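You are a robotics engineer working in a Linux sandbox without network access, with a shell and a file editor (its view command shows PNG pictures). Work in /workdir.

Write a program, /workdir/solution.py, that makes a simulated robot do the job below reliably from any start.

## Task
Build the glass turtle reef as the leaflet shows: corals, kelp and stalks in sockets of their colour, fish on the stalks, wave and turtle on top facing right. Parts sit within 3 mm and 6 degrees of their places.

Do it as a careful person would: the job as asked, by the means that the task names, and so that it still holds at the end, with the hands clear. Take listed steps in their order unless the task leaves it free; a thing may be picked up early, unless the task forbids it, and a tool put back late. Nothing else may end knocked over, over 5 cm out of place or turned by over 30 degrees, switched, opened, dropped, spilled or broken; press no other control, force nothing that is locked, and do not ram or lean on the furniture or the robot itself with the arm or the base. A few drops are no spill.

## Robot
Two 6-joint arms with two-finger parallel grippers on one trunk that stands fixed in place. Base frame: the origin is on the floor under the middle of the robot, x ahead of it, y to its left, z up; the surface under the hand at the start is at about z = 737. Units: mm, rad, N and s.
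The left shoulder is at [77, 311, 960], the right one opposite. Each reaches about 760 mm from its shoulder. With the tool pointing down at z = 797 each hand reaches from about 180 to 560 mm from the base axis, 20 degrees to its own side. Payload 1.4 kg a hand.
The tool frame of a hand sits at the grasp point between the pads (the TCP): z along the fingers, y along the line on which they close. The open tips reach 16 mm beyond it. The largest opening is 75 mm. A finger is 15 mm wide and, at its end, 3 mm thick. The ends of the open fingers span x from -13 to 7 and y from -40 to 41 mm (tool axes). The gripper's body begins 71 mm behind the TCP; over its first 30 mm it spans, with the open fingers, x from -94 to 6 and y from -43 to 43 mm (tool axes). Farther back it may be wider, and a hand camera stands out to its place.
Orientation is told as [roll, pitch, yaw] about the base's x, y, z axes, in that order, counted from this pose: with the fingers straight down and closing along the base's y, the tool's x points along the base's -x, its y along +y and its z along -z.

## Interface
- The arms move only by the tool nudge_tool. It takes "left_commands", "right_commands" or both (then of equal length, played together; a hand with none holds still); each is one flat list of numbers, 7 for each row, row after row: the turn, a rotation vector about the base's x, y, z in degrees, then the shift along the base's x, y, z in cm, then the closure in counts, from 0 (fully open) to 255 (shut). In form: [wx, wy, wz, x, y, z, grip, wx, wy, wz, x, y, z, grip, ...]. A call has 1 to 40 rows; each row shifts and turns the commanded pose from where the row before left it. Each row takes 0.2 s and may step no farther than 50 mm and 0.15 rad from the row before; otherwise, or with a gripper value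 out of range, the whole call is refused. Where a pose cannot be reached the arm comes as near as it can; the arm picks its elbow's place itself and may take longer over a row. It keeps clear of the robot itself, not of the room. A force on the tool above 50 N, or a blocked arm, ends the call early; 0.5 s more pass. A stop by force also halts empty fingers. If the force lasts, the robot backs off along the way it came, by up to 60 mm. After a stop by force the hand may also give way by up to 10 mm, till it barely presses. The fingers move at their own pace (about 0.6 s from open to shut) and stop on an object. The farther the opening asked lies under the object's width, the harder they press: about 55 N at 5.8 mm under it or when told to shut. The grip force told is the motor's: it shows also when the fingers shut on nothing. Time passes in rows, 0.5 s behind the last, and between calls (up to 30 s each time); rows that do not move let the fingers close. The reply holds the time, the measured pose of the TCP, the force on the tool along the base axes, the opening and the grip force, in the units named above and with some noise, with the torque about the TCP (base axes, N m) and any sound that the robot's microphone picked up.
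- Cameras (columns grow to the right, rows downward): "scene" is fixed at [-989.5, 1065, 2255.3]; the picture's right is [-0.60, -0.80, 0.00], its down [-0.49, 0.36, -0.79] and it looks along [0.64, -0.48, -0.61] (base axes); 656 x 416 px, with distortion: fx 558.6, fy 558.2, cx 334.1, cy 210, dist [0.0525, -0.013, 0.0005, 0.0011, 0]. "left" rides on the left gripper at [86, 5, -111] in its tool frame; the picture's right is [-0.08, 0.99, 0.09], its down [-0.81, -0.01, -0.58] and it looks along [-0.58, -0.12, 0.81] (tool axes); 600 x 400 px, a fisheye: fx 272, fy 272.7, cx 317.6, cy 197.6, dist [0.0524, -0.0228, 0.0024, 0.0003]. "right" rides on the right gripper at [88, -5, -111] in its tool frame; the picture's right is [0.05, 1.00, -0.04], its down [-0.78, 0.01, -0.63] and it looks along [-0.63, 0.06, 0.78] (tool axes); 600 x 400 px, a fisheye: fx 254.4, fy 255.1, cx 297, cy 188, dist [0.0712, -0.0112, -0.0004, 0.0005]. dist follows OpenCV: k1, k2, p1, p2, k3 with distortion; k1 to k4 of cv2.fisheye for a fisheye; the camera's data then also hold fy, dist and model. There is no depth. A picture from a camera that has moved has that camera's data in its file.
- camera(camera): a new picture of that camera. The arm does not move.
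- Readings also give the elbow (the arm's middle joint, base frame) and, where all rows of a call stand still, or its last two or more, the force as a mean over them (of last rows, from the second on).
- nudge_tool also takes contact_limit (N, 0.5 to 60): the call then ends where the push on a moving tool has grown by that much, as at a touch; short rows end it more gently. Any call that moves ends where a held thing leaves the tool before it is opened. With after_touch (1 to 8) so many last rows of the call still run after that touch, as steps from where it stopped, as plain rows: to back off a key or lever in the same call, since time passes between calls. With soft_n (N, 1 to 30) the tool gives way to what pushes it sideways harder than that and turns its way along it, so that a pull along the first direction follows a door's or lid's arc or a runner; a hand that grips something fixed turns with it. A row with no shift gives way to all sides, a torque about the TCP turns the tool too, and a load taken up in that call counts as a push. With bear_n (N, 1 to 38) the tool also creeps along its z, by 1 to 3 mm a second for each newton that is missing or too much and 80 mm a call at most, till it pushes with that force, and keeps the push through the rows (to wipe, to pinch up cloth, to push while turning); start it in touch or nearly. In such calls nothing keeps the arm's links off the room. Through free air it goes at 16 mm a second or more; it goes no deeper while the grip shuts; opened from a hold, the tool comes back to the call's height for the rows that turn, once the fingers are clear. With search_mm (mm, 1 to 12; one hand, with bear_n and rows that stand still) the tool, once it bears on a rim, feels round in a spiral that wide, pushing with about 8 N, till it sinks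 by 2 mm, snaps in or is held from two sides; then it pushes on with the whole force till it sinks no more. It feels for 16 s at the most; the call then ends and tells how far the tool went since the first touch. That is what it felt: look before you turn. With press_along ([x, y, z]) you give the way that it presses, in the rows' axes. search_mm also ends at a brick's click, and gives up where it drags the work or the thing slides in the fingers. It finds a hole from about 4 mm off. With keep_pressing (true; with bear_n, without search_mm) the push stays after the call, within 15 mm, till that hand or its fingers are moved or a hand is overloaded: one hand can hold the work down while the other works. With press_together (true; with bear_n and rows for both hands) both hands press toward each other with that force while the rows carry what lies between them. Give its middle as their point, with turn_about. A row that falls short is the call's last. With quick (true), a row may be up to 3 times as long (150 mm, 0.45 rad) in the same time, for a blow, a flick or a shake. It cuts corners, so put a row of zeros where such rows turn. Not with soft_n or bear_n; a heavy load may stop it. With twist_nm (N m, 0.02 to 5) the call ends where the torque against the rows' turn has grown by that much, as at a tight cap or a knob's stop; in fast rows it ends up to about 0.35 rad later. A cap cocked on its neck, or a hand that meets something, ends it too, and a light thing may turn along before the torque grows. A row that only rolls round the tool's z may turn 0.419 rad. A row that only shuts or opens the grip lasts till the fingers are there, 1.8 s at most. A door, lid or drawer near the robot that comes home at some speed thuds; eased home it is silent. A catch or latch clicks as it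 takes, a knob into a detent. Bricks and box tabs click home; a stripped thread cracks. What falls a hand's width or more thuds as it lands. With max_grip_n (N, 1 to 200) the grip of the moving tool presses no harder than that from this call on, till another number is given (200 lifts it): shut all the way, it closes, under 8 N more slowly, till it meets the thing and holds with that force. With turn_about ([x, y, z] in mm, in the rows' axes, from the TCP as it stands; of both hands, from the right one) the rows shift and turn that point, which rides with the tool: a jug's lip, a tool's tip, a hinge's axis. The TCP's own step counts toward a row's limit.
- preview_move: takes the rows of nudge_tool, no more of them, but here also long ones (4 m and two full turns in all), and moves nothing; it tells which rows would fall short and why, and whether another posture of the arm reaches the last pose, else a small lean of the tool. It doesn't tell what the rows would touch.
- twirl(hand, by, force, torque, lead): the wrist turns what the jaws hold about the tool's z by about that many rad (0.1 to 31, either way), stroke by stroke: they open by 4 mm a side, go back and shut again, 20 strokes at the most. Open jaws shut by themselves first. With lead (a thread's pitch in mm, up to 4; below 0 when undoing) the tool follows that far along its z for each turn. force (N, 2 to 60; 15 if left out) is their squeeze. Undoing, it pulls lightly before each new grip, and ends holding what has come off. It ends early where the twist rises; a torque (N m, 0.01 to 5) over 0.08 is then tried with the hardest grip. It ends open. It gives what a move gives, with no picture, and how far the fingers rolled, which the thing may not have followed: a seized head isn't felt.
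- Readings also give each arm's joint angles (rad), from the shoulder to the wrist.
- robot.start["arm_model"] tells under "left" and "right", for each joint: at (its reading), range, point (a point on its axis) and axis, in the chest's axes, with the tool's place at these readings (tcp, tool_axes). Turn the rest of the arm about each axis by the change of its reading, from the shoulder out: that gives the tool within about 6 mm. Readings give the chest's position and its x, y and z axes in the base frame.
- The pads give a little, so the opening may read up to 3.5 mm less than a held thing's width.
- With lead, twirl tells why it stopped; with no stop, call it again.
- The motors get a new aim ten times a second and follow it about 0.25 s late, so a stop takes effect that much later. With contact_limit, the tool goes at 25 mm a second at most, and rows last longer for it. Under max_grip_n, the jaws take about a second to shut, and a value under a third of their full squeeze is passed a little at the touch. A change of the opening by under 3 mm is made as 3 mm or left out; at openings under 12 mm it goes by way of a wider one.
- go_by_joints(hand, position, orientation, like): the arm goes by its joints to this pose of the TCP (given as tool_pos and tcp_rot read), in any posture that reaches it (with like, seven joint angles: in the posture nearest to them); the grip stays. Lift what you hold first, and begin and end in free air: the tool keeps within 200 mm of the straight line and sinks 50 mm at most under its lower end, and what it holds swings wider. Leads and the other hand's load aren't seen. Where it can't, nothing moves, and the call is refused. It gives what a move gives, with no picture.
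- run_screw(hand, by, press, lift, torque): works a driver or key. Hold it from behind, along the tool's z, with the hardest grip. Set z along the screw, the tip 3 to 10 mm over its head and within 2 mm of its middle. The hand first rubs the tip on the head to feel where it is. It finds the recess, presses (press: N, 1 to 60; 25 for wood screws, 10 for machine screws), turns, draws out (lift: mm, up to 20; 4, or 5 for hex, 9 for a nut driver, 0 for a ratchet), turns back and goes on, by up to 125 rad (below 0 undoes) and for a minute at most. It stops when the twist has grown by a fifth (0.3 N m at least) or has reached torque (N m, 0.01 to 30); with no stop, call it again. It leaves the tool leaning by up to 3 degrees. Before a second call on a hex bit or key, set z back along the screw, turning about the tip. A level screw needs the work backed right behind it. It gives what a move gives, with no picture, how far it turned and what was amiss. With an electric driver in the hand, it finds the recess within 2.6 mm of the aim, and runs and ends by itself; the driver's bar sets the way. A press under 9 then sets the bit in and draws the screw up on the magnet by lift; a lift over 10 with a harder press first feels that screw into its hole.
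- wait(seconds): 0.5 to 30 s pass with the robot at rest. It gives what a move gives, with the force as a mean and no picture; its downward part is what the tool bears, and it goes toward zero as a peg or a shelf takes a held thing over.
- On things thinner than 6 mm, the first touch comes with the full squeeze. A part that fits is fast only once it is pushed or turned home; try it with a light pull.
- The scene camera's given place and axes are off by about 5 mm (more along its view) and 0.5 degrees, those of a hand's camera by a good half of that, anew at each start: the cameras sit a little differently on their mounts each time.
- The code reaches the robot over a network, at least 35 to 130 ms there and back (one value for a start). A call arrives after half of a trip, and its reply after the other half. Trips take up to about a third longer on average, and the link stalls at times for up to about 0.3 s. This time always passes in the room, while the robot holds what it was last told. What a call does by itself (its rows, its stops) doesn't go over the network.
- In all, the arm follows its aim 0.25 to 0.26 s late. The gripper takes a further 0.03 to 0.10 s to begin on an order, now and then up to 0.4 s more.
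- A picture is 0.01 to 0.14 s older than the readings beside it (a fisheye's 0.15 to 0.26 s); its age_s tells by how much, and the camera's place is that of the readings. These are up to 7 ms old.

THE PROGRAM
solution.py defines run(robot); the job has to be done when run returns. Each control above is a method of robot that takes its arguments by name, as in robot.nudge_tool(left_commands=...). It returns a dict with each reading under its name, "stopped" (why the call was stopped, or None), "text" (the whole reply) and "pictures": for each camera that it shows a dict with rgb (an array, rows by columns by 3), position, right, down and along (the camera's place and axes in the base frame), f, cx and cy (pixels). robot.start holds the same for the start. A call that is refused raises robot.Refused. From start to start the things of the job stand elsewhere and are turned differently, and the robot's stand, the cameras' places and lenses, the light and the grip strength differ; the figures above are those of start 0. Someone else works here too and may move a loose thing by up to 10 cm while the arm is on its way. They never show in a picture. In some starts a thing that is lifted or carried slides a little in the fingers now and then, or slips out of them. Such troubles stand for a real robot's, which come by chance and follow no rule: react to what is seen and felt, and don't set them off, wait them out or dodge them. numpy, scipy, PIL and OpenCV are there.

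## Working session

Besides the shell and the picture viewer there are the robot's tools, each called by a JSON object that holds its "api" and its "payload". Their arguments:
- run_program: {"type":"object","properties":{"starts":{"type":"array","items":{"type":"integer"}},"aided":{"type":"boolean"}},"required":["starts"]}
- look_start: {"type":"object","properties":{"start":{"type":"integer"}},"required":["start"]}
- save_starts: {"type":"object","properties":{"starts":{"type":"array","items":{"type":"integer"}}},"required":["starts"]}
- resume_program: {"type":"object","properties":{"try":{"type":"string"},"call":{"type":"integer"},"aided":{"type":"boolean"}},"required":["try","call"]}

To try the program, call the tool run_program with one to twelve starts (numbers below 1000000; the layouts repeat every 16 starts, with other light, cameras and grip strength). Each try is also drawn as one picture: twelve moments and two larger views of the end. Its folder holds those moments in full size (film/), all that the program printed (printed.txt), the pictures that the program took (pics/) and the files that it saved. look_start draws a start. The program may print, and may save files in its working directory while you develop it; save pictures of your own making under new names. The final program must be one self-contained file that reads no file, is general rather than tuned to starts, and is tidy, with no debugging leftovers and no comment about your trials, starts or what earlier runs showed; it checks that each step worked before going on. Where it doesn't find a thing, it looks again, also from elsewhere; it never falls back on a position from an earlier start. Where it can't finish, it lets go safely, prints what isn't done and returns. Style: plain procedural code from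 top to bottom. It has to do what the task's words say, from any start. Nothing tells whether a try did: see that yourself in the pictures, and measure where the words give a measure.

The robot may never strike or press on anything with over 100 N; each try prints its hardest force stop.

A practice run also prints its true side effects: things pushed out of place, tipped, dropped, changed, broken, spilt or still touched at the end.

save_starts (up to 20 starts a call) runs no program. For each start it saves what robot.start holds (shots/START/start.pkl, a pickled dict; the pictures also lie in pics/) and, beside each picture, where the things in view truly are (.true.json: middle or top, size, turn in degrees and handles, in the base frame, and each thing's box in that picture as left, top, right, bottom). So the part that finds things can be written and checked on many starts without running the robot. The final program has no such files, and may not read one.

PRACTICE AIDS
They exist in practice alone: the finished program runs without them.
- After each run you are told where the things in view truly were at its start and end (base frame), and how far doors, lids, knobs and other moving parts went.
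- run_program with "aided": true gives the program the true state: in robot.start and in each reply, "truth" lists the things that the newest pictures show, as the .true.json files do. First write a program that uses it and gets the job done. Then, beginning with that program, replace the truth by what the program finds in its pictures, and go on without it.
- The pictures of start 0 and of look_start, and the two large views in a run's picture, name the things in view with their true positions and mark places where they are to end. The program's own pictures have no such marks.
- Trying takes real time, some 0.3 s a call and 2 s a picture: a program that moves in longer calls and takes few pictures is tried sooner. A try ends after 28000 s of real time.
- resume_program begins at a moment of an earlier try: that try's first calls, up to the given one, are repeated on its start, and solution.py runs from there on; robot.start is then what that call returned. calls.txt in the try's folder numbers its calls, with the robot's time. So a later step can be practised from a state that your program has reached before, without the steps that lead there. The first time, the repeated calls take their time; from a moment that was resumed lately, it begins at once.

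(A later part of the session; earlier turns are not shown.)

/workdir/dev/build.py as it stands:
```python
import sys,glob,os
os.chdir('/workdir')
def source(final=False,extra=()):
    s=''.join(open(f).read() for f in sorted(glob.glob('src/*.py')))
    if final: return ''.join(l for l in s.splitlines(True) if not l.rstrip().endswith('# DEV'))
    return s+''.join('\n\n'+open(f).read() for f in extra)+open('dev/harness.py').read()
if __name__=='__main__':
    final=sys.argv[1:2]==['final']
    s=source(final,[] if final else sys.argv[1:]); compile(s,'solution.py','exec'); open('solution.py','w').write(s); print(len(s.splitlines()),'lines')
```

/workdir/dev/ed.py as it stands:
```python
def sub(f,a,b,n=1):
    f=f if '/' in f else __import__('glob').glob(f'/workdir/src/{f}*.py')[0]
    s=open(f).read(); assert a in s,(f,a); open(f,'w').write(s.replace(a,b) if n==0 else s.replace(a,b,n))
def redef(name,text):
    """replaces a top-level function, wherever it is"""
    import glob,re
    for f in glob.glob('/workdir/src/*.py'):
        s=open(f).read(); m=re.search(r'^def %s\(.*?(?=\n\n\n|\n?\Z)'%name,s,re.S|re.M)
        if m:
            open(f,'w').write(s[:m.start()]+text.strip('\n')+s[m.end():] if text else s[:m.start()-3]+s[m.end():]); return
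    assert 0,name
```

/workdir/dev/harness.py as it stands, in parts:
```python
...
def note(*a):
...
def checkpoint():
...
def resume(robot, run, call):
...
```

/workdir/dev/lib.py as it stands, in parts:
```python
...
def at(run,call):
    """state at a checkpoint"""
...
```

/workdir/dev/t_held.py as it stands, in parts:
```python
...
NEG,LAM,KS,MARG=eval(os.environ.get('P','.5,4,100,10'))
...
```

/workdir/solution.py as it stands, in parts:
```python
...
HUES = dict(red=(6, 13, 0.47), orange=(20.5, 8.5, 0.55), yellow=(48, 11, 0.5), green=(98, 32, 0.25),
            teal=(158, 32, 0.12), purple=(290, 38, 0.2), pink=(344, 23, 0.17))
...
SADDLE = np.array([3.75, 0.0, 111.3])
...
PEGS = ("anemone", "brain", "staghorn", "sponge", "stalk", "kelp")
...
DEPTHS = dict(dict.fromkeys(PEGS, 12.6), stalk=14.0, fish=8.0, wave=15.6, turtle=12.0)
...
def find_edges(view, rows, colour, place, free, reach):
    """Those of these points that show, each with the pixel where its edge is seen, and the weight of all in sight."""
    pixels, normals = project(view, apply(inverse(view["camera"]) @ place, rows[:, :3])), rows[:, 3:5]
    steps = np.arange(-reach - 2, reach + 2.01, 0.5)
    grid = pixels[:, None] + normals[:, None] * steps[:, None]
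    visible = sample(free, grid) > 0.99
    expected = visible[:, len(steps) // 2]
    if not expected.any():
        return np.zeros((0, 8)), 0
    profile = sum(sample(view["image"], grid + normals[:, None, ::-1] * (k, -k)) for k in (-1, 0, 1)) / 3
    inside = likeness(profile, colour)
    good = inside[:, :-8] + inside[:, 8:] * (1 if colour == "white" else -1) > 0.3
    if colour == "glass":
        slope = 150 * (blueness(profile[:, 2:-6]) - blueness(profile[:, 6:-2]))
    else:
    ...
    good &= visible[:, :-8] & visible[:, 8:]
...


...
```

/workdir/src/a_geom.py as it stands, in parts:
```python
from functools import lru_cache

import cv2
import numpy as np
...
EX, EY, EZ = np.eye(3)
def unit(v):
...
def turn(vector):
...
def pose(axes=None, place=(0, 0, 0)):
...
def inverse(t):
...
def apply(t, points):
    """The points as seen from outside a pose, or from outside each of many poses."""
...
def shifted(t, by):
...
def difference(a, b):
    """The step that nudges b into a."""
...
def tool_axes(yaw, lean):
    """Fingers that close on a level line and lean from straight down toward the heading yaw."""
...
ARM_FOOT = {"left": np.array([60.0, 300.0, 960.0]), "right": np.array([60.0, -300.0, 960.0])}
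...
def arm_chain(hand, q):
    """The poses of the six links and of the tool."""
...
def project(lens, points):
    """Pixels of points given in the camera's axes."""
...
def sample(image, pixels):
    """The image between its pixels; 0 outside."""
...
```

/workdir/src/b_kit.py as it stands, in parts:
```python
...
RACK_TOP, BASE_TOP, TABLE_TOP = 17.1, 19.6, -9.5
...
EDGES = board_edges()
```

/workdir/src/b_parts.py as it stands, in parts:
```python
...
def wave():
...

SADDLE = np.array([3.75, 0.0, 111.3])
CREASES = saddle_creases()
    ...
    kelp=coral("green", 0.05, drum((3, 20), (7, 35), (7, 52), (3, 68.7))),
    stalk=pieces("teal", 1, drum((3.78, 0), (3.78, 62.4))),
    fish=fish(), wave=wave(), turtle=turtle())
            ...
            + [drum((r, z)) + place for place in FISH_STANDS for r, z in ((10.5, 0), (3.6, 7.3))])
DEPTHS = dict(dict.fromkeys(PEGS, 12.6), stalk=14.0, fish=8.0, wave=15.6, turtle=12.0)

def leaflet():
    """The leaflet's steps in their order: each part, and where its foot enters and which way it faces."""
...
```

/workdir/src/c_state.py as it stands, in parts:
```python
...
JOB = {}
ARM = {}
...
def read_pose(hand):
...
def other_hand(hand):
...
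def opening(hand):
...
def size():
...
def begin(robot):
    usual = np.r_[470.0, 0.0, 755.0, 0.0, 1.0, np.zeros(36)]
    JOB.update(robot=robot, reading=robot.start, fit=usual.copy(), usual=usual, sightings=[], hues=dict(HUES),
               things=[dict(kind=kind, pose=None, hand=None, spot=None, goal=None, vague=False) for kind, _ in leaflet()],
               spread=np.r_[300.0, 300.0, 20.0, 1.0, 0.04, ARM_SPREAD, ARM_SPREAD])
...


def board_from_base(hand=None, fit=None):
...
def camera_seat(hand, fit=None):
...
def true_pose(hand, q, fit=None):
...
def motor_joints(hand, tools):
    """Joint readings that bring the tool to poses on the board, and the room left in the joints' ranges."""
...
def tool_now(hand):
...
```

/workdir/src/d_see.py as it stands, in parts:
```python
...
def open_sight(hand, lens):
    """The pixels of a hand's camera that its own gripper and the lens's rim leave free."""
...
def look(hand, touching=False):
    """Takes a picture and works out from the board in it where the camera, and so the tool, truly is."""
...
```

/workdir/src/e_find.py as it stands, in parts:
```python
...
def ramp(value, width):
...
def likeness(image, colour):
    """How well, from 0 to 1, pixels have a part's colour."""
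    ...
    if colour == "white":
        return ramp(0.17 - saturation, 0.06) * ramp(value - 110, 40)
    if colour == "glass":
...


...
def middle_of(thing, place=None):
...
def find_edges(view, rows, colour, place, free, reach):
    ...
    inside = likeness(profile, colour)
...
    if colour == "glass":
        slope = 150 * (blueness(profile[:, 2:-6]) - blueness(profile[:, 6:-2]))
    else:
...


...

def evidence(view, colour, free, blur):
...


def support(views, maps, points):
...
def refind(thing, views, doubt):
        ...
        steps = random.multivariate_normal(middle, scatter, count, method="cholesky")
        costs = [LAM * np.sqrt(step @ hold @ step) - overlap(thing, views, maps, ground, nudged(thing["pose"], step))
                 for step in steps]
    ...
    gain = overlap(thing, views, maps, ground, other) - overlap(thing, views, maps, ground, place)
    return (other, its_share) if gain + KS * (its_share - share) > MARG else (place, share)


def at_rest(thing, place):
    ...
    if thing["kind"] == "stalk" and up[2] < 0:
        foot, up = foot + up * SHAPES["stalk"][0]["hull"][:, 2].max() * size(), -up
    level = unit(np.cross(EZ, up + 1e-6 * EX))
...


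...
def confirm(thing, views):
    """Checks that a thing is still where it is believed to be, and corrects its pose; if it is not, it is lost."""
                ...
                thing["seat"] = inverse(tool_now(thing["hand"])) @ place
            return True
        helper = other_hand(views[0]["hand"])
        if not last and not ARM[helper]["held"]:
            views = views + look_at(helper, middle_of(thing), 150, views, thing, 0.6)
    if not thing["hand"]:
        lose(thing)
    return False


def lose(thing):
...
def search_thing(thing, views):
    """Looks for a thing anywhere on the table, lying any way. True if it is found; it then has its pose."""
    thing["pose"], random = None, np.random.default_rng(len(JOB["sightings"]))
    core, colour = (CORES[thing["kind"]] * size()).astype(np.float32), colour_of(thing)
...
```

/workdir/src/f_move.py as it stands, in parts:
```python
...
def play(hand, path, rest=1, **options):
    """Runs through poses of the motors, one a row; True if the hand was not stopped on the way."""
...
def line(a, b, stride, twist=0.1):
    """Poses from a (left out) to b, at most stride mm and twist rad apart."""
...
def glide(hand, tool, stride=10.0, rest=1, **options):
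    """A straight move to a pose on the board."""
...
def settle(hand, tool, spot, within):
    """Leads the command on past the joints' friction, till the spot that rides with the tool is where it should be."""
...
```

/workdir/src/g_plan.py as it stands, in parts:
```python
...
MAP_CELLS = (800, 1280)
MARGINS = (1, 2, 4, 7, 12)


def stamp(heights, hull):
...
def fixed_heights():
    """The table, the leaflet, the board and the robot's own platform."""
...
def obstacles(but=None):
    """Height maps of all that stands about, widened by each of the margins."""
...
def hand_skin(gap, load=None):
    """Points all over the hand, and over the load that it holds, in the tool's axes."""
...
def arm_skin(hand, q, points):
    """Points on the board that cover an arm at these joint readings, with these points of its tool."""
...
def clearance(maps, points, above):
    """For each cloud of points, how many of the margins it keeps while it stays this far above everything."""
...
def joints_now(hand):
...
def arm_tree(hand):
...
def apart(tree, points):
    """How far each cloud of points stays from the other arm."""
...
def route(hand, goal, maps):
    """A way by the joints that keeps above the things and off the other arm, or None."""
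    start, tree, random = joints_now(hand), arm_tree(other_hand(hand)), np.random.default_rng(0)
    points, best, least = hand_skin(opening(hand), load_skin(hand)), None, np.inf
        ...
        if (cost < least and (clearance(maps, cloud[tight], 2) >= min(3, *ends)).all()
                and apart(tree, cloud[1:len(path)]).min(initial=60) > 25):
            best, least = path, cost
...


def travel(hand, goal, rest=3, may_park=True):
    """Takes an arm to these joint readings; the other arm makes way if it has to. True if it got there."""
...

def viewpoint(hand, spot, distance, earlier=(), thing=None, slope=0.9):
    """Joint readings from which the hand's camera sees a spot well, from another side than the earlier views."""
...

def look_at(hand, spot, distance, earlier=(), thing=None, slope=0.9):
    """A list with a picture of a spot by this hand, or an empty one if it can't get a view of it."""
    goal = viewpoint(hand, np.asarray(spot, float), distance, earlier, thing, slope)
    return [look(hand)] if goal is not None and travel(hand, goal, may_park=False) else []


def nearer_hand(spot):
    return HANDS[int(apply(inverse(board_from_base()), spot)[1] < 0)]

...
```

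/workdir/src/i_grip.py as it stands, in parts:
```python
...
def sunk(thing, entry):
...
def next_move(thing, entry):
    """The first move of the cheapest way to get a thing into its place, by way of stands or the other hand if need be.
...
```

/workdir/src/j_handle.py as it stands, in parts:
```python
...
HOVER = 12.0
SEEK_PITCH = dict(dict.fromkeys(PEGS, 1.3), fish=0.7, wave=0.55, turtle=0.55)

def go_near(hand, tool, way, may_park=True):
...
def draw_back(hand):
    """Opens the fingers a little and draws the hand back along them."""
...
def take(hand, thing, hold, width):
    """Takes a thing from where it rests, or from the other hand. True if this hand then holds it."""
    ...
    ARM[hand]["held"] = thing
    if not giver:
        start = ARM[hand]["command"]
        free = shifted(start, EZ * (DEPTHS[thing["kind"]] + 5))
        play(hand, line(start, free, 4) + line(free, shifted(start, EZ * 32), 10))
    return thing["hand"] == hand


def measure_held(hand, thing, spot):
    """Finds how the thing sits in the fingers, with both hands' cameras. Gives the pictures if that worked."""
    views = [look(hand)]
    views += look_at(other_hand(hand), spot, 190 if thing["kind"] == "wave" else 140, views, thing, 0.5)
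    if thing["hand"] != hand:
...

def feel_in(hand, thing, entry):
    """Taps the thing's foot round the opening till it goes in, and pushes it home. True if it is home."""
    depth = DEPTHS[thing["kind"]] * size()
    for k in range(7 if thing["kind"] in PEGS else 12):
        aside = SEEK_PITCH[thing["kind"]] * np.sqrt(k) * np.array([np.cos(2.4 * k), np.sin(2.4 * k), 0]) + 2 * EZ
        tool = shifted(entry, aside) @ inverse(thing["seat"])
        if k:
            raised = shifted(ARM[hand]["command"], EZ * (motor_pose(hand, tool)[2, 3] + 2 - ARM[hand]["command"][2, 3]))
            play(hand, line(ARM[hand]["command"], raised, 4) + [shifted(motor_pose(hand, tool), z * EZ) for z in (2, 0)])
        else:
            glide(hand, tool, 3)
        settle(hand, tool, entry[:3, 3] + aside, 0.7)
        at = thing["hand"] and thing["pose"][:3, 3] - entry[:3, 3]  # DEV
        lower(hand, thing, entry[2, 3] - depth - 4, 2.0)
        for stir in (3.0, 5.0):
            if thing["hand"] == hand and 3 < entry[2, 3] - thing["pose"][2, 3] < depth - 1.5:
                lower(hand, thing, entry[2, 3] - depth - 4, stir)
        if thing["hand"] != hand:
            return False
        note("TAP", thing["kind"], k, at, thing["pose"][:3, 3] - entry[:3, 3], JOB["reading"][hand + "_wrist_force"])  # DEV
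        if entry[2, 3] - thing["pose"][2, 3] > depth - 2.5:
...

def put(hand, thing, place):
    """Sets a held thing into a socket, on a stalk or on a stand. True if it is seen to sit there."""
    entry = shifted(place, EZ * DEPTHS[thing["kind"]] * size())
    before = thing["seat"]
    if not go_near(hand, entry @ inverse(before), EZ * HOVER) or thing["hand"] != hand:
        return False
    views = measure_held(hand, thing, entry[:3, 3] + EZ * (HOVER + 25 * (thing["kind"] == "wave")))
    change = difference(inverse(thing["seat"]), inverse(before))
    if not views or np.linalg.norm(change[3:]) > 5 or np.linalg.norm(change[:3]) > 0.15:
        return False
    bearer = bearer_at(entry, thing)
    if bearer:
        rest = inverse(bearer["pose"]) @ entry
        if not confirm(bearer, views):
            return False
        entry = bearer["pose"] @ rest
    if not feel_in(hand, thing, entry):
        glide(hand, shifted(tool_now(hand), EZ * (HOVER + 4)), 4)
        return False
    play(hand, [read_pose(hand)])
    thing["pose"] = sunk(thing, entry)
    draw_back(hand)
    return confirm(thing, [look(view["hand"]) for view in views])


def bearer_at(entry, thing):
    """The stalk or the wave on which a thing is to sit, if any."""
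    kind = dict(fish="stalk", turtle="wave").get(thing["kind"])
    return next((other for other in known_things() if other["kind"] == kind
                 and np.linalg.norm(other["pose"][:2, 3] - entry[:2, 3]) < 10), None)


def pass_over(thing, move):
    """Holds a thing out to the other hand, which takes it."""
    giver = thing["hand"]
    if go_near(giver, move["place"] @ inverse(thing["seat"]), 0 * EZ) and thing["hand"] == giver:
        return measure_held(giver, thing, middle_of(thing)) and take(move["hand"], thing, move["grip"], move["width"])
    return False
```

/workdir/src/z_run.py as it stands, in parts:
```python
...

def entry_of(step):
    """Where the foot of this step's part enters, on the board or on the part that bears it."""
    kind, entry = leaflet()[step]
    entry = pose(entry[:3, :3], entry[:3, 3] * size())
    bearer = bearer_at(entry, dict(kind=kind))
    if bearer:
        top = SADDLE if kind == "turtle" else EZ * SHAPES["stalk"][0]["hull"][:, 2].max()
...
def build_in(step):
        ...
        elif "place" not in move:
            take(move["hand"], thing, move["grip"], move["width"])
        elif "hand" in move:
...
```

View /workdir/tmp/m.png

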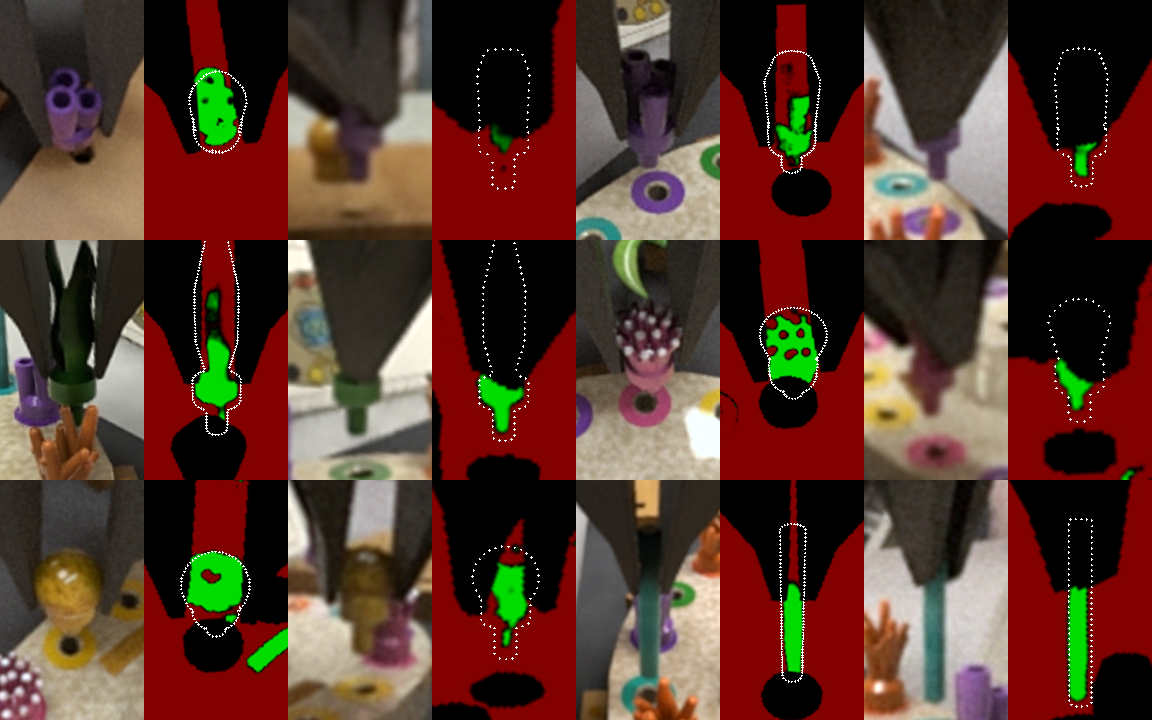

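```bash
cd /workdir; export OMP_NUM_THREADS=1; cat > /tmp/e.py <<'E'
exec(open('dev/ed.py').read())
redef('evidence','''
def evidence(view, colour, free, blur):
    """A map that is 1 where a colour shows, -1 where it does not, and 0 where that is hidden, dark or blurred."""
    image = cv2.GaussianBlur(view["image"], (0, 0), 0.7)
    seen = likeness(image, colour)
    unseen = (1 - cv2.dilate(seen, np.ones((3, 3)))) * ramp(image.max(2) - 45, 20)
    return cv2.GaussianBlur((seen - unseen) * free, (0, 0), blur)
''')
sub('e_find','''    maps = [np.maximum(seen, NEG * seen) for seen in maps]
''','')
sub('e_find','''    good = inside[:, :-8] + inside[:, 8:] * (1 if colour == "white" else -1) > 0.3
''','''    deeper = ndimage.maximum_filter1d(inside, 5, axis=1)
    good = (inside[:, :-8] + inside[:, 8:] if colour == "white" else deeper[:, :-8] - inside[:, 8:]) > 0.3
''')
E
python3 /tmp/e.py; (for P in 1,8,100,15 1,15,200,25; do P=$P python3 dev/t_held.py 017_start33 017_start34 017_start35 017_start38 > tmp/o$P.txt & done; wait); tail -n 20 tmp/o1,8,100,15.txt tmp/o1,15,200,25.txt;  cat dev/surveys | xargs -n 10 -P 2 python3 dev/t_find.py 2>&1 | sort | sed -E 's/\[[-0-9, ]+\] //' | grep -v '| $'
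```

```text
==> tmp/o1,8,100,15.txt <==
017_start38 555 sponge [ 0.65  0.8  12.42  3.57  1.2   4.01  1.25  1.38]
anem 7 share 0.47/0.61 pres 0.70/0.80 move 2.0/4.0 rot 10.4 wrong [2 3 3 4] none [0 0 0 0]
brai 5 share 0.55/0.63 pres 0.48/0.76 move 1.5/1.7 rot 2.3 wrong [2 0 3 5] none [0 0 0 0]
stag 10 share 0.46/0.65 pres 0.48/0.88 move 2.5/3.8 rot 2.7 wrong [2 4 4 5] none [0 0 0 0]
spon 11 share 0.43/0.61 pres 0.42/0.70 move 2.6/12.4 rot 11.7 wrong [6 5 5 4] none [0 0 0 0]
stal 10 share 0.61/0.91 pres 0.41/0.75 move 1.3/2.4 rot 2.7 wrong [0 8 0 3] none [0 0 0 0]
kelp 7 share 0.43/0.78 pres 0.60/0.76 move 2.6/3.4 rot 8.2 wrong [0 0 0 1] none [0 0 0 0]
fish 10 share 0.44/0.73 pres 0.57/0.83 move 1.4/2.9 rot 9.8 wrong [0 0 1 3] none [0 0 0 0]

==> tmp/o1,15,200,25.txt <==
017_start38 555 sponge [0.63 0.77 9.48 1.69 3.25 4.02 3.2  3.68]
anem 7 share 0.39/0.57 pres 0.70/0.76 move 1.8/3.1 rot 6.2 wrong [1 2 4 5] none [0 0 0 0]
brai 5 share 0.55/0.63 pres 0.48/0.76 move 1.5/1.7 rot 2.3 wrong [0 0 3 4] none [0 0 0 0]
stag 10 share 0.46/0.65 pres 0.48/0.87 move 2.3/3.8 rot 2.7 wrong [2 1 5 7] none [0 0 0 0]
spon 11 share 0.49/0.63 pres 0.42/0.62 move 2.2/9.5 rot 6.5 wrong [5 4 5 6] none [0 0 0 0]
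stal 10 share 0.61/0.91 pres 0.41/0.75 move 1.3/2.4 rot 2.7 wrong [0 8 0 6] none [0 0 0 0]
kelp 7 share 0.43/0.75 pres 0.60/0.75 move 2.4/3.2 rot 4.2 wrong [0 0 0 1] none [0 0 0 0]
fish 10 share 0.44/0.73 pres 0.57/0.83 move 1.4/2.9 rot 9.8 wrong [0 0 1 3] none [0 0 0 0]
```

```bash
cd /workdir; export OMP_NUM_THREADS=1; cat > /tmp/e.py <<'E'
exec(open('dev/ed.py').read())
sub('e_find','LAM * np','10 * np'); sub('e_find','gain + KS * (its_share - share) > MARG','gain + 150 * (its_share - share) > 20')
redef('viewpoint','''
def viewpoints(hand, spot, distance, earlier, thing, slope):
    """Joint readings from which the hand's camera sees a spot well, from another side than the earlier views."""
    random, count, seat = JOB["random"], 40000, camera_seat(hand)
    toward = apply(inverse(board_from_base(hand)), spot) - ARM_FOOT[hand]
    q = random.uniform((-0.9, 0, 1.5, -0.1, -1.4, -1.95), (0.9, 0, 1.5, 2.2, 1.4, 1.95), (count, 6))
    q[:, 0] += np.arctan2(toward[1], toward[0])
    tools, sight = true_pose(hand, q), open_sight(hand, ARM[hand]["lens"])
    aims = random.choice(ARM[hand]["rays"][cv2.erode(sight, np.ones((101, 101)), borderValue=0) > 0], count)
    sights = (tools[:, :3, :3] @ seat[:3, :3] @ aims[..., None])[..., 0]
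    ranges = distance * (1 + 1.8 * random.random(count) ** 2)
    tools[:, :3, 3] = spot - sights * ranges[:, None] - tools[:, :3, :3] @ seat[:3, 3]
    q, room = motor_joints(hand, tools)
    maps, tree, points = obstacles(), arm_tree(other_hand(hand)), hand_skin(opening(hand))
    rough = apply(tools.astype(np.float32), points[::50])
    some = np.flatnonzero((room > 0.04) & (clearance(maps[-1:], rough, 15) > 0))
    some = some[apart(tree, rough[some]) > ARM_GAP + 8]
    pixels = project(ARM[hand]["lens"], apply(inverse(tools[some] @ seat), EDGES[::16, :3] * size()))
    cost = (3 * np.log(ranges[some]) + 1.5 * (np.arcsin(-sights[some, 2]) - slope) ** 2 + 0.7 * aims[some, 0] ** 2
            - 5 * np.minimum(sample(sight.astype(np.float32), pixels).mean(1), 0.3)
            + 0.06 * abs(q[some] - joints_now(hand)).sum(1))
    for view in earlier:
        cost += 2 * (sights[some] @ unit(spot - view["camera"][:3, 3])) ** 4
    screens = obstacles(thing)[1] if thing else fixed_heights()
    for few in np.array_split(some[np.argsort(cost)], len(some) // 60 + 1):
        lines = spot - sights[few, None] * np.arange(12, distance, 4)[:, None]
        few = few[(clearance([screens], lines, 1) > 0) & (tree.query(lines[:, 3:], distance_upper_bound=9)[0].min(1) > 9)]
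        cloud = arm_skin(hand, q[few].reshape(-1, 6), points)
        yield from q[few[(clearance(maps[-1:], cloud, 15) > 0) & (apart(tree, cloud) > ARM_GAP + 8)][:1]]
''')
redef('look_at','''
def look_at(hand, spot, distance, earlier=(), thing=None, slope=0.9):
    """A list with a picture of a spot by this hand, or an empty one if it can't get a view of it."""
    for goal in islice(viewpoints(hand, np.asarray(spot, float), distance, earlier, thing, slope), 8):
        if travel(hand, goal, may_park=False):
            return [look(hand)]
    return []
''')
sub('a_geom','from functools import lru_cache\n','from functools import lru_cache\nfrom itertools import islice\n')
sub('g_plan','MARGINS = (1, 2, 4, 7, 12)\n','MARGINS = (1, 2, 4, 7, 12)\nARM_GAP = 25\n')
sub('g_plan','.min(initial=60) > 25','.min(initial=60) > ARM_GAP')
sub('g_plan','arm_tree(other_hand(hand)), np.random.default_rng(0)','arm_tree(other_hand(hand)), JOB["random"]')
sub('e_find','None, np.random.default_rng(len(JOB["sightings"]))','None, JOB["random"]')
sub('c_state','hues=dict(HUES),','\n               hues=dict(HUES), random=np.random.default_rng(0),')
sub('c_state','sightings=[], \n','sightings=[],\n')
E
python3 /tmp/e.py; cat > dev/t_view.py <<'E'
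exec(open('dev/lib.py').read())
import re,time
for run in sys.argv[1:]:
    out=[]; seen=set(); t0=time.time()
    for l in open(f'runs/{run}/notes.txt'):
        m=re.match(r'\[(\d+)\] PLAN (\d+) (\w+) .*None, None, True',l)
        if not m or m[2] in seen: continue
        seen.add(m[2]); at(run,int(m[1])); t=[t for t in JOB['things'] if t['hand'] and ARM[t['hand']]['held'] is t and t['kind']==m[3]][0]; h=t['hand']; o=other_hand(h)
        for x in JOB['things']:
            if x is not t and x['hand']: x.update(hand=None,pose=pose(None,(0,900,0))); ARM[o]['held']=None
        e=entry_of(int(m[2])); mv=next_move(t,e)[1]
        if not mv.get('final'): continue
        tool=shifted(mv['place'],EZ*(HOVER+DEPTHS[t['kind']]))@inverse(t['seat']); q=motor_joints(h,tool)[0]
        if apart(arm_tree(o),arm_skin(h,np.linspace(joints_now(h),q,6)[1:],hand_skin(60))).min()<45: ARM[o]['command']=arm_chain(o,np.array([0.7 if o=="left" else -0.7,-0.2,1.7,1.1,0,0]))[-1]
        ARM[h]['command']=arm_chain(h,q)[-1]; spot=e[:3,3]+EZ*HOVER; s='none'
        for k,g in enumerate(islice(viewpoints(o,spot,120,[dict(camera=tool@camera_seat(h))],t,.5),8)):
            if route(o,g,obstacles()) is not None:
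                d=(true_pose(o,g)@camera_seat(o))[:3,3]-spot; s='%d/%d°%s'%(np.linalg.norm(d),57*np.arcsin(unit(d)[2]),'*'*k); break
        out.append(m[3][:2]+' '+s)
    print(run,'%.0fs'%(time.time()-t0),', '.join(out))
E
echo 017_start33 017_start34 017_start35 017_start38 | xargs -n 2 -P 2 python3 dev/t_view.py
```

```text
017_start33 37s an 224/33°, an 263/19°*, br 246/25°*, st 244/17°, st 201/27°, st 200/11°, sp 219/27°, sp 190/22°, sp 223/15°***, st 199/27°, st 237/32°***, ke 160/19°, ke 206/20°, fi 171/16°, fi 136/31°
017_start34 26s an 250/38°*, an 254/21°, br 196/20°, br 212/16°, st 210/5°, st 173/38°, st 210/3°, sp 200/16°, sp 239/17°, sp 231/15°, st 190/19°, st 182/6°*, st 175/35°, ke 198/23°, ke 181/5°, fi 124/17°, wa 134/41°, tu 125/20°
017_start35 39s an 246/16°, an 231/18°, br 284/26°, br 233/30°*, st 278/20°, st 222/12°, st 212/14°*, sp 251/21°, sp 262/14°*, sp 236/11°**, st 220/18°, st 231/16°*, st 227/28°, ke 262/3°, ke 227/29°, fi 161/17°, fi 163/5°**
017_start38 29s an 223/23°, an 271/25°, st 223/12°, st 194/15°, sp 214/22°, sp 266/24°***, st 209/32°, st 199/10°, ke 214/14°, ke 235/10°**, fi 178/15°*
```

```bash
cd /workdir; export OMP_NUM_THREADS=1; python3 dev/show.py 017_start34 wave 75 605 684 686 698 699 713 715 + 017_start34 5,-4,130 25 713 715 699
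```

```text
(no output)
```

View /workdir/tmp/m.png

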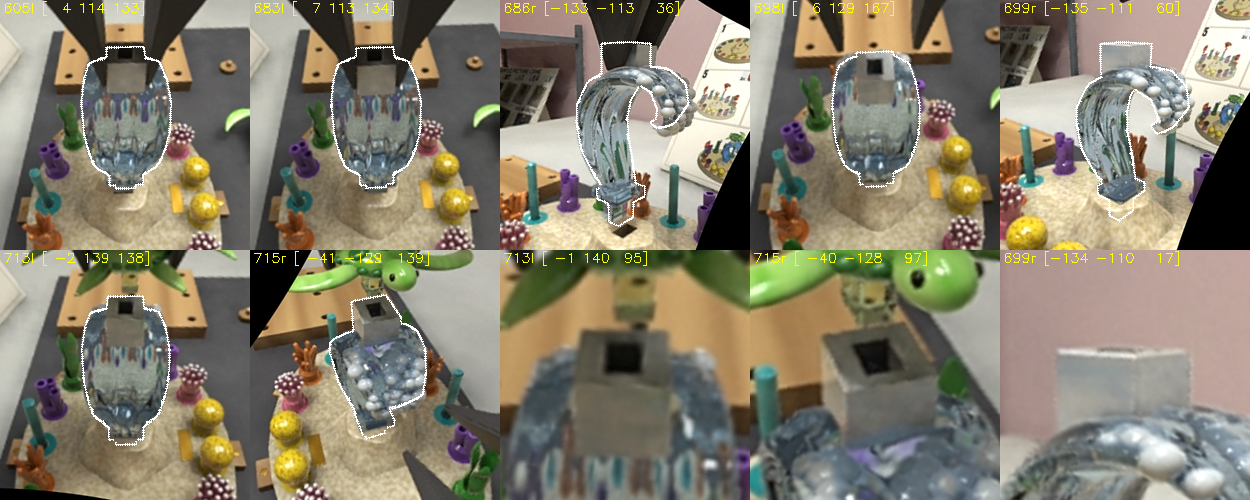

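```bash
cd /workdir; export OMP_NUM_THREADS=1; cat > /tmp/e.py <<'E'
exec(open('dev/ed.py').read())
sub('e_find','return ramp(0.17 - saturation, 0.06) * ramp(value - 110, 40)','return ramp(0.33 - saturation, 0.06) * ramp(value - 55, 20)')
sub('j_handle','190 if thing["kind"] == "wave" else 140','170 if thing["kind"] == "wave" else 120')
sub('b_parts','fish=8.0','fish=9.3')
E
python3 /tmp/e.py; cat > dev/x_dith.py <<'E'
def spiral(aim,r,n=12,z=0.0):
    return [shifted(aim, r*(1-k/n)*np.array([np.cos(k*np.pi/2), np.sin(k*np.pi/2), z*np.sin(k*np.pi/2+.8)])) for k in range(n+1)]
def run(robot):
    resume(robot,'017_start35',430)
    for hand,p,yaw,lean in (('right',(66,0,130),1.4,.25),('left',(0,90,130),0,.1),('left',(-30,0,130),-1.2,.6)):
        tool=pose(tool_axes(yaw,lean),p)
        if not go_near(hand,tool,12*EZ): note('EXP no'); continue
        def err(t): return (tool_now(hand)-t)[:3,3].round(1)
        for mode in ('plain',2.0,3.5,(3.0,.6)):
            t=shifted(tool,JOB['random'].normal(size=3)); glide(hand,shifted(t,12*EZ)); glide(hand,t,3); out=[err(t)]
            if mode=='plain': settle(hand,t,t[:3,3],.7); out.append(err(t))
            else:
                r,z=mode if isinstance(mode,tuple) else (mode,0)
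                for k in range(3):
                    play(hand,spiral(shifted(ARM[hand]['command'],-(k>0)*board_from_base(hand)[:3,:3].T@err(t)),r,12,z),2); out.append(err(t))
            out.append('down')
            for k in range(3):
                t=shifted(t,-3*EZ); play(hand,line(ARM[hand]['command'],shifted(ARM[hand]['command'],-3*EZ),1.5),2); out.append(err(t))
            note('EXP',hand,mode,*out)
E
python3 dev/build.py dev/x_dith.py
```

```text
1865 lines
```

{"api": "resume_program", "payload": {"try": "017_start35", "call": 430}}

```text
start 35: the program ran to its end; ended at 1091 s after 70 calls; force stops 0; side effects: none; picture: runs/018_start35/film.png
truly, at the start (base frame, mm): brain coral middle [395.0, -201.0, 783.0], turned 62.0 degrees; anemone middle [378.0, 282.0, 785.0], turned 31.0 degrees; tube sponge middle [379.0, 231.0, 787.0], turned -138.0 degrees; fish stalk middle [461.0, -199.0, 793.0], turned -167.0 degrees; staghorn coral middle [376.0, 332.0, 788.0], turned 24.0 degrees; kelp frond middle [512.0, 236.0, 798.0], turned -22.0 degrees; tube sponge middle [442.0, 334.0, 787.0], turned -27.0 degrees; fish stalk middle [441.0, -79.0, 790.0], turned 140.0 degrees; staghorn coral middle [446.0, 233.0, 788.0], turned 92.0 degrees; kelp frond middle [509.0, 337.0, 798.0], turned -169.0 degrees; tube sponge middle [459.0, -149.0, 787.0], turned 21.0 degrees; fish stalk middle [391.0, -101.0, 793.0], turned 98.0 degrees; staghorn coral middle [524.0, -97.0, 788.0], turned -171.0 degrees; anemone middle [444.0, 284.0, 785.0], turned 102.0 degrees; brain coral middle [527.0, -197.0, 783.0], turned 169.0 degrees; little fish middle [305.0, 317.0, 779.0], turned -88.0 degrees
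truly, at the end (base frame, mm): brain coral middle [396.0, 49.0, 785.0], turned -165.0 degrees; anemone middle [401.0, 115.0, 787.0], turned -89.0 degrees; tube sponge middle [516.0, 37.0, 789.0], turned -139.0 degrees; fish stalk middle [452.0, -26.0, 796.0], turned -166.0 degrees; staghorn coral middle [417.0, 144.0, 790.0], turned 66.0 degrees; kelp frond middle [501.0, 134.0, 800.0], turned -81.0 degrees; tube sponge middle [476.0, 157.0, 789.0], turned -179.0 degrees; fish stalk middle [445.0, 162.0, 796.0], turned 138.0 degrees; staghorn coral middle [514.0, 103.0, 790.0], turned -89.0 degrees; kelp frond middle [505.0, 6.0, 800.0], turned -138.0 degrees; tube sponge middle [423.0, -10.0, 789.0], turned -39.0 degrees; fish stalk middle [519.0, 71.0, 796.0], turned 8.0 degrees; staghorn coral middle [483.0, -19.0, 790.0], turned -5.0 degrees; anemone middle [405.0, 17.0, 787.0], turned -47.0 degrees; brain coral middle [394.0, 82.0, 785.0], turned -118.0 degrees; little fish middle [305.0, 317.0, 779.0], turned -88.0 degrees
```

```bash
cd /workdir; d=$(ls -d runs/* | tail -1); W=200 dev/ev $d; sed -n '1,3p;429,432p' runs/017_start35/calls.txt | cut -c1-120
```

```text
== runs/018_start35
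[430] EXP no
[442] EXP left plain [-1.5 -1.2 -2.1] [0.1 -0. -0.2] down [-1.3 0.5 0.5] [-1. 1. 1.2] [-0.7 0.9 0.7]
[450] EXP left 2.0 [-1.6 -1.1 -1.] [-1.7 -1.1 -4.] [0.4 -1.3 0.4] [-0.1 0.2 -0.1] down [-0.5 0.4 1.1] [-1. 0.6 1.2] [-0.4 0.4 1.6]
[458] EXP left 3.5 [-1.7 -1.3 -2.4] [-0.7 -1.6 -2.9] [-0.3 -0.6 -0.6] [0.5 -0.8 0.9] down [-0.9 -0.2 0.9] [-0.9 0.7 1.4] [-0.8 1. 1.8]
[466] EXP left (3.0, 0.6) [-0.8 -1.4 -2.1] [-1.8 -1.1 -3.3] [1.6 -0.7 0.9] [-0.8 0.2 -0.7] down [-1.1 0.6 0.4] [-1. 0.6 0.7] [-0.8 0.9 0.6]
[476] EXP left plain [-0.7 0.2 -1.] [1.1 -0.7 1.] down [0.2 -0.2 1.8] [-0.4 0.2 1.1] [0.2 0.2 1.4]
[484] EXP left 2.0 [-0.5 -0.4 -2.1] [-0.9 -0.1 -3.8] [0.7 -1.1 1.2] [-0.6 0.9 -0.8] down [-0.8 1.4 0.4] [-0.7 1.3 1.2] [-0.4 1.2 1.2]
[492] EXP left 3.5 [-0.4 0.1 -1.9] [-0.4 0.2 -3.9] [-0. -0.3 0.2] [0.7 -0.7 1.5] down [-0.2 0. 2.1] [-0.2 0. 1.2] [0.6 -0.4 1.9]
[500] EXP left (3.0, 0.6) [-0.6 -0.5 -1.8] [-0.4 -0.6 -2.8] [-0.7 0.7 -1.] [2.1 -0.8 2.2] down [0.9 -0.1 3.] [0.7 -0. 2.7] [0.4 0.2 2.5]
[500] real 1585 s cpu 2 s
1 2.2 s nudge_tool
2 5.8 s nudge_tool
3 6.0 s camera
429 940.9 s camera
430 941.1 s camera
431 953.0 s nudge_tool
432 956.0 s nudge_tool
```

```bash
cd /workdir; export OMP_NUM_THREADS=1
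cat > /tmp/e.py <<'E'
exec(open('dev/ed.py').read())
sub('j_handle','''    if not giver:
        start = ARM[hand]["command"]
        free = shifted(start, EZ * (DEPTHS[thing["kind"]] + 5))
        play(hand, line(start, free, 4) + line(free, shifted(start, EZ * 32), 10))
    return thing["hand"] == hand
''','''    return True


def lift(hand, thing):
    start = ARM[hand]["command"]
    free = shifted(start, EZ * (DEPTHS[thing["kind"]] + 5))
    play(hand, line(start, free, 4) + line(free, shifted(start, EZ * 32), 10))
    return thing["hand"] == hand
''')
redef('lower','''
def steer(hand, thing, spot):
    """Brings a held thing's foot down to a spot in short steps, each of which makes up for the joints' friction."""
    for k in range(9):
        if thing["hand"] != hand:
            return
        miss = spot - thing["pose"][:3, 3]
        if -0.7 < miss[2] < 1.2 and np.linalg.norm(miss[:2]) < 0.45 + 0.05 * k:
            return
        step = np.r_[np.clip(0.7 * miss[:2], -2, 2), max(miss[2], -1.5) * (not 0 < miss[2] < 1.2)]
        play(hand, [shifted(ARM[hand]["command"], step @ board_from_base(hand)[:3, :3])], 0)


def lower(hand, thing, floor, stirs):
    """Lowers a held thing step by step, stirring it where it sticks, till it is borne or below this height."""
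    arm, stirs = ARM[hand], list(stirs)
    sag = arm["command"][2, 3] - read_pose(hand)[2, 3]
    while thing["hand"] == hand and thing["pose"][2, 3] > floor - 4:
        height = thing["pose"][2, 3]
        aim = shifted(arm["command"], EZ * (read_pose(hand)[2, 3] + sag - 3.5 - arm["command"][2, 3]))
        if not play(hand, line(arm["command"], aim, 1.8), 1) or thing["hand"] != hand:
            break
        while thing["hand"] == hand and floor + 1.5 < thing["pose"][2, 3] > height - 1.5 and stirs:
            radius = stirs.pop(0)
            play(hand, [shifted(aim, radius * turn(EZ * k * np.pi / 3)[0]) for k in range(7)] + [aim])
        if thing["hand"] == hand and thing["pose"][2, 3] > height - 1.5:
            break
''')
redef('feel_in','''
def feel_in(hand, thing, entry):
    """Taps the thing's foot round the opening till it goes in, and pushes it on. True if it went in."""
    (taps, pitch, stirs), arm = SEEKING[thing["kind"]], ARM[hand]
    floor = sunk(thing, entry)[2, 3]
    glide(hand, shifted(entry, 6.5 * EZ) @ inverse(thing["seat"]), 3)
    for k in range(taps):
        steer(hand, thing, entry[:3, 3] + pitch * np.sqrt(k) * turn(EZ * 2.4 * k)[0] + 1.5 * EZ)
        at = thing["hand"] and thing["pose"][:3, 3] - entry[:3, 3]  # DEV
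        above = arm["command"]
        lower(hand, thing, floor, stirs)
        if thing["hand"] != hand:
            return False
        note("TAP", thing["kind"], k, at, thing["pose"][:3, 3] - entry[:3, 3], JOB["reading"][hand + "_wrist_force"])  # DEV
        if floor - 4 < thing["pose"][2, 3] < entry[2, 3] - 6:
            return True
        play(hand, line(arm["command"], shifted(above, 8 * EZ), 4) + [shifted(above, 5 * EZ), shifted(above, 3 * EZ)])
    play(hand, [shifted(arm["command"], HOVER * EZ)])
    return False
''')
sub('j_handle','SEEK_PITCH = dict(dict.fromkeys(PEGS, 1.3), fish=0.7, wave=0.55, turtle=0.55)',
'''# For each part: how many taps seek its opening, their spacing, and the circles in which it is stirred if it sticks.
SEEKING = dict(dict.fromkeys(PEGS, (5, 1.2, (2.5, 4))), fish=(4, 0.8, ()), wave=(5, 0.7, (2, 4)), turtle=(5, 0.7, (2, 3)))''')
redef('put','''
def put(hand, thing, place):
    """Sets a held thing into a socket, on a stalk or on a stand. True if it is seen to sit there."""
    entry = shifted(place, EZ * DEPTHS[thing["kind"]] * size())
    before = thing["seat"]
    if not go_near(hand, entry @ inverse(before), EZ * HOVER) or thing["hand"] != hand:
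        return False
    views = measure_held(hand, thing, entry[:3, 3] + EZ * (HOVER + 25 * (thing["kind"] == "wave")))
    change = difference(inverse(thing["seat"]), inverse(before))
    if not views or np.linalg.norm(change[3:]) > 5 or np.linalg.norm(change[:3]) > 0.15:
        return False
    bearer = bearer_at(entry, thing)
    if bearer and not confirm(bearer, views):
        return False
    if not feel_in(hand, thing, entry_on(bearer, entry) if bearer else entry):
        return False
    if bearer and thing["kind"] == "fish":
        return stand_upright(hand, thing, place, [view["hand"] for view in views])
    play(hand, [read_pose(hand)])
    short = thing["pose"][2, 3] - place[2, 3]
    thing["pose"] = shifted(place, EZ * short * (short > 2.5))
    draw_back(hand)
    return confirm(thing, [look(view["hand"]) for view in views])


def stand_upright(hand, thing, place, watchers):
    """Lets go of a fish on its stalk. True if it is seen there afterwards.

    A fish is tail-heavy and tips its loose stalk. Rocking it forward first slides the stalk's foot back against
    the socket's wall, which then props it.
    """
    pivot = pose(None, np.r_[place[:2, 3], BASE_TOP - DEPTHS["stalk"] / 2])
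    for angle in ROCK:
        aim = shifted(pivot @ pose(turn(place[:3, 1] * angle)) @ inverse(pivot) @ place, EZ * RISE)
        glide(hand, shifted(aim @ inverse(thing["seat"]), 1.5 * EZ), 1.5)
        settle(hand, aim @ inverse(thing["seat"]), aim[:3, 3], 0.8)
    views = [look(watcher) for watcher in watchers]
    if thing["hand"] == hand and confirm(thing, views):
        settle(hand, aim @ inverse(thing["seat"]), aim[:3, 3], 0.6)
    note("UPRIGHT", thing["pose"] is not None and difference(thing["pose"], place) * [57, 57, 57, 1, 1, 1])  # DEV
    draw_back(hand)
    return thing["pose"] is not None and confirm(thing, [look(watcher) for watcher in watchers])


def entry_on(bearer, entry):
    """Where a fish goes on this stalk, or the turtle into this wave."""
    if bearer["kind"] == "wave":
        return bearer["pose"] @ pose(None, SADDLE * size())
    return pose(entry[:3, :3], apply(bearer["pose"], EZ * STALK_LENGTH * size()))
''')
sub('b_parts','(3.78, 62.4)','(3.78, STALK_LENGTH)'); sub('b_parts','SADDLE = np.array','STALK_LENGTH = 62.4\nSADDLE = np.array')
sub('b_parts','SHAPES["stalk"][0]["hull"][:, 2].max()','STALK_LENGTH'); sub('e_find','SHAPES["stalk"][0]["hull"][:, 2].max()','STALK_LENGTH')
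redef('entry_of','''
def entry_of(step):
    """Where the foot of this step's part enters."""
    entry = leaflet()[step][1]
    return pose(entry[:3, :3], entry[:3, 3] * size())
''')
sub('z_run','''take(move["hand"], thing, move["grip"], move["width"])''','''take(move["hand"], thing, move["grip"], move["width"]) and lift(move["hand"], thing)''')
E
python3 /tmp/e.py; cat > dev/x_fish.py <<'E'
ROCK=(0.09,0); RISE=1.0; _LIMIT=1300
def run(robot):
    global ROCK,RISE
    resume(robot,'017_start35',430); JOB['hues']['red']=(2,.58,12,.72)
    for step in (15,16,17):
        entry=entry_of(step); ROCK=(0.09,0); RISE=1.0
        spare=[t for t in JOB['things'] if t['kind']=='fish' and t['goal'] is None]
        cost,move,t=min((next_move(t,entry)+(t,) for t in spare),key=lambda p:p[0]); place=sunk(t,entry)
        for _ in range(8):
            cost,move=next_move(t,entry); note('PLAN',step,'fish',cost,list(move or [])); checkpoint()
            if 'place' not in move: take(move["hand"],t,move["grip"],move["width"]) and lift(move['hand'],t)
            elif 'hand' in move: pass_over(t,move)
            elif put(t['hand'],t,move['place']) and move.get('final'): break
        for k,v in enumerate((((0,),1.0),((0.09,0),0.0),((0.13,0.01),1.0),None)):
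            note('EXP',step,ROCK,RISE,difference(inverse(place)@t['pose'],np.eye(4))*[57,57,57,1,1,1])
            if not v: break
            ROCK,RISE=v; cost,move=next_move(t,entry); h=move['hand']
            if take(h,t,move["grip"],move["width"]):
                vs=measure_held(h,t,middle_of(t)); stand_upright(h,t,place,[x['hand'] for x in vs])
        t['goal']=step
E
python3 dev/build.py dev/x_fish.py
```

```text
1896 lines
```

{"api": "resume_program", "payload": {"try": "017_start35", "call": 430}}

```text
start 35: the program ran to its end; ended at 1531 s after 357 calls; force stops 0; side effects: none; picture: runs/019_start35/film.png
truly, at the start (base frame, mm): brain coral middle [395.0, -201.0, 783.0], turned 62.0 degrees; anemone middle [378.0, 282.0, 785.0], turned 31.0 degrees; tube sponge middle [379.0, 231.0, 787.0], turned -138.0 degrees; fish stalk middle [461.0, -199.0, 793.0], turned -167.0 degrees; staghorn coral middle [376.0, 332.0, 788.0], turned 24.0 degrees; kelp frond middle [512.0, 236.0, 798.0], turned -22.0 degrees; tube sponge middle [442.0, 334.0, 787.0], turned -27.0 degrees; fish stalk middle [441.0, -79.0, 790.0], turned 140.0 degrees; staghorn coral middle [446.0, 233.0, 788.0], turned 92.0 degrees; kelp frond middle [509.0, 337.0, 798.0], turned -169.0 degrees; tube sponge middle [459.0, -149.0, 787.0], turned 21.0 degrees; fish stalk middle [391.0, -101.0, 793.0], turned 98.0 degrees; staghorn coral middle [524.0, -97.0, 788.0], turned -171.0 degrees; anemone middle [444.0, 284.0, 785.0], turned 102.0 degrees; brain coral middle [527.0, -197.0, 783.0], turned 169.0 degrees; little fish middle [305.0, 317.0, 779.0], turned -88.0 degrees
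truly, at the end (base frame, mm): brain coral middle [396.0, 49.0, 785.0], turned -165.0 degrees; anemone middle [401.0, 115.0, 787.0], turned -89.0 degrees; tube sponge middle [516.0, 37.0, 789.0], turned -139.0 degrees; fish stalk middle [451.0, -26.0, 796.0], turned -166.0 degrees; staghorn coral middle [417.0, 144.0, 790.0], turned 66.0 degrees; kelp frond middle [501.0, 134.0, 800.0], turned -81.0 degrees; tube sponge middle [476.0, 157.0, 789.0], turned -179.0 degrees; fish stalk middle [445.0, 162.0, 796.0], turned 148.0 degrees; staghorn coral middle [514.0, 103.0, 790.0], turned -89.0 degrees; kelp frond middle [505.0, 6.0, 800.0], turned -138.0 degrees; tube sponge middle [423.0, -10.0, 789.0], turned -39.0 degrees; fish stalk middle [519.0, 71.0, 796.0], turned 9.0 degrees; staghorn coral middle [483.0, -19.0, 790.0], turned -5.0 degrees; anemone middle [405.0, 17.0, 787.0], turned -47.0 degrees; brain coral middle [394.0, 82.0, 785.0], turned -119.0 degrees; little fish middle [519.0, 68.0, 830.0], turned 92.0 degrees
```

```bash
cd /workdir; d=$(ls -d runs/* | tail -1); W=110 dev/ev $d | grep -v -E "CONFIRM|HELD"
```

```text
== runs/019_start35
[430] PLAN 15 fish 4.355082612526493 ['hand', 'grip', 'width']
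[438] TAKE fish left gap 14.3 of 14.6 lean 30
[440] PLAN 15 fish 0.4000027352540389 ['place', 'final']
[454] TAP fish 0 [-0.36 -0.15 1.64] [1.35 -0.62 -9.23] [1.0, -0.2, 4.3]
[463] UPRIGHT [-0.23 -0.76 -1.16 -0.13 0.15 0.74]
[467] EXP 15 (0.09, 0) 1.0 [-0.02 -2.62 -0.87 -1.41 0.48 0.44]
[476] TAKE fish left gap 14.7 of 14.6 lean 27
[488] UPRIGHT [0.63 0.31 -0.98 -0.01 -0.22 0.59]
[492] EXP 15 (0,) 1.0 [0.21 -0.84 -0.26 -0.47 0.51 0.39]
[500] TAKE fish left gap 14.3 of 14.6 lean 29
[519] UPRIGHT [-0.67 -1.49 0.29 -0.32 0.26 0.52]
[523] EXP 15 (0.09, 0) 0.0 [-2.11 -1.19 0.66 -0.02 -0.58 0.56]
[530] TAKE fish left gap 14.7 of 14.6 lean 28
[543] UPRIGHT [-0.37 -1.13 -0.44 0.16 0.5 1.2]
[547] EXP 15 (0.13, 0.01) 1.0 [-1.13 -1.24 -0.28 -0.12 -0.2 0.69]
[547] PLAN 16 fish 0.9488077976782778 ['hand', 'grip', 'width']
[552] TAKE fish left gap 14.3 of 14.6 lean 2
[554] PLAN 16 fish 1.2940233266923946 ['place', 'final']
[568] TAP fish 0 [0.29 -0.22 1.27] [-2.47 -0.03 -9.13] [2.8, -0.8, 7.6]
[578] UPRIGHT [-0.7 0.15 0.48 0.05 -0.07 0.98]
[582] EXP 16 (0.09, 0) 1.0 [0.8 -1.21 -0.5 -0.77 0.59 0.09]
[590] TAKE fish left gap 14.3 of 14.6 lean 14
[601] UPRIGHT [-1.05 -0.03 -1.88 0.32 -0.3 1.15]
[605] EXP 16 (0,) 1.0 [2.68 -5.02 -8.52 -4.06 0.28 0.58]
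[614] TAKE fish left gap 14.7 of 14.6 lean 10
[633] UPRIGHT [-0.23 -1.29 0.46 0.74 0.17 0.13]
[637] EXP 16 (0.09, 0) 0.0 [-0.06 0.03 -1.04 -1.1 -0.42 0.23]
[646] TAKE fish left gap 14.7 of 14.6 lean 14
[659] UPRIGHT [-0.31 -1.01 0.9 -0.56 0.27 0.77]
[663] EXP 16 (0.13, 0.01) 1.0 [1.52 -0.26 -1.46 -0.58 -0.09 0.14]
[663] PLAN 17 fish 2.119616106353386 ['hand', 'grip', 'width']
[672] TAKE fish left gap 14.3 of 14.6 lean 30
[674] PLAN 17 fish 1.2000974629671401 ['place', 'final']
[689] TAP fish 0 [-0.16 -0.15 0.9] [-0.54 0.19 -1.69] [-0.7, 0.2, 0.5]
[698] TAP fish 1 [-0.9 -0.95 1.53] [0.94 -2.39 -10.04] [-0.1, 0.9, 2.3]
[709] UPRIGHT [-0.38 -1.15 3.18 -0.77 0.63 1.44]
[713] EXP 17 (0.09, 0) 1.0 [-0.39 -8.61 2.12 -3.78 0.23 0.69]
[720] TAKE fish right gap 14.7 of 14.6 lean 25
[731] UPRIGHT [-0.7 0.32 0.1 -0.4 -0.42 1.17]
[735] EXP 17 (0,) 1.0 [3.57 -8.01 1.01 -3.87 0.01 0.79]
[742] TAKE fish right gap 14.7 of 14.6 lean 23
[755] UPRIGHT [0.17 0.56 1.39 -0.05 -0.37 0.63]
[759] EXP 17 (0.09, 0) 0.0 [-0.28 -1.38 0.57 -0.37 -0.06 0.57]
[768] TAKE fish right gap 14.3 of 14.6 lean 16
[783] UPRIGHT [0.18 0.58 0.27 0.77 0.13 0.96]
[787] EXP 17 (0.13, 0.01) 1.0 [0.33 -1.37 1.84 -0.48 0.17 0.32]
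[787] real 1263 s cpu 42 s
```

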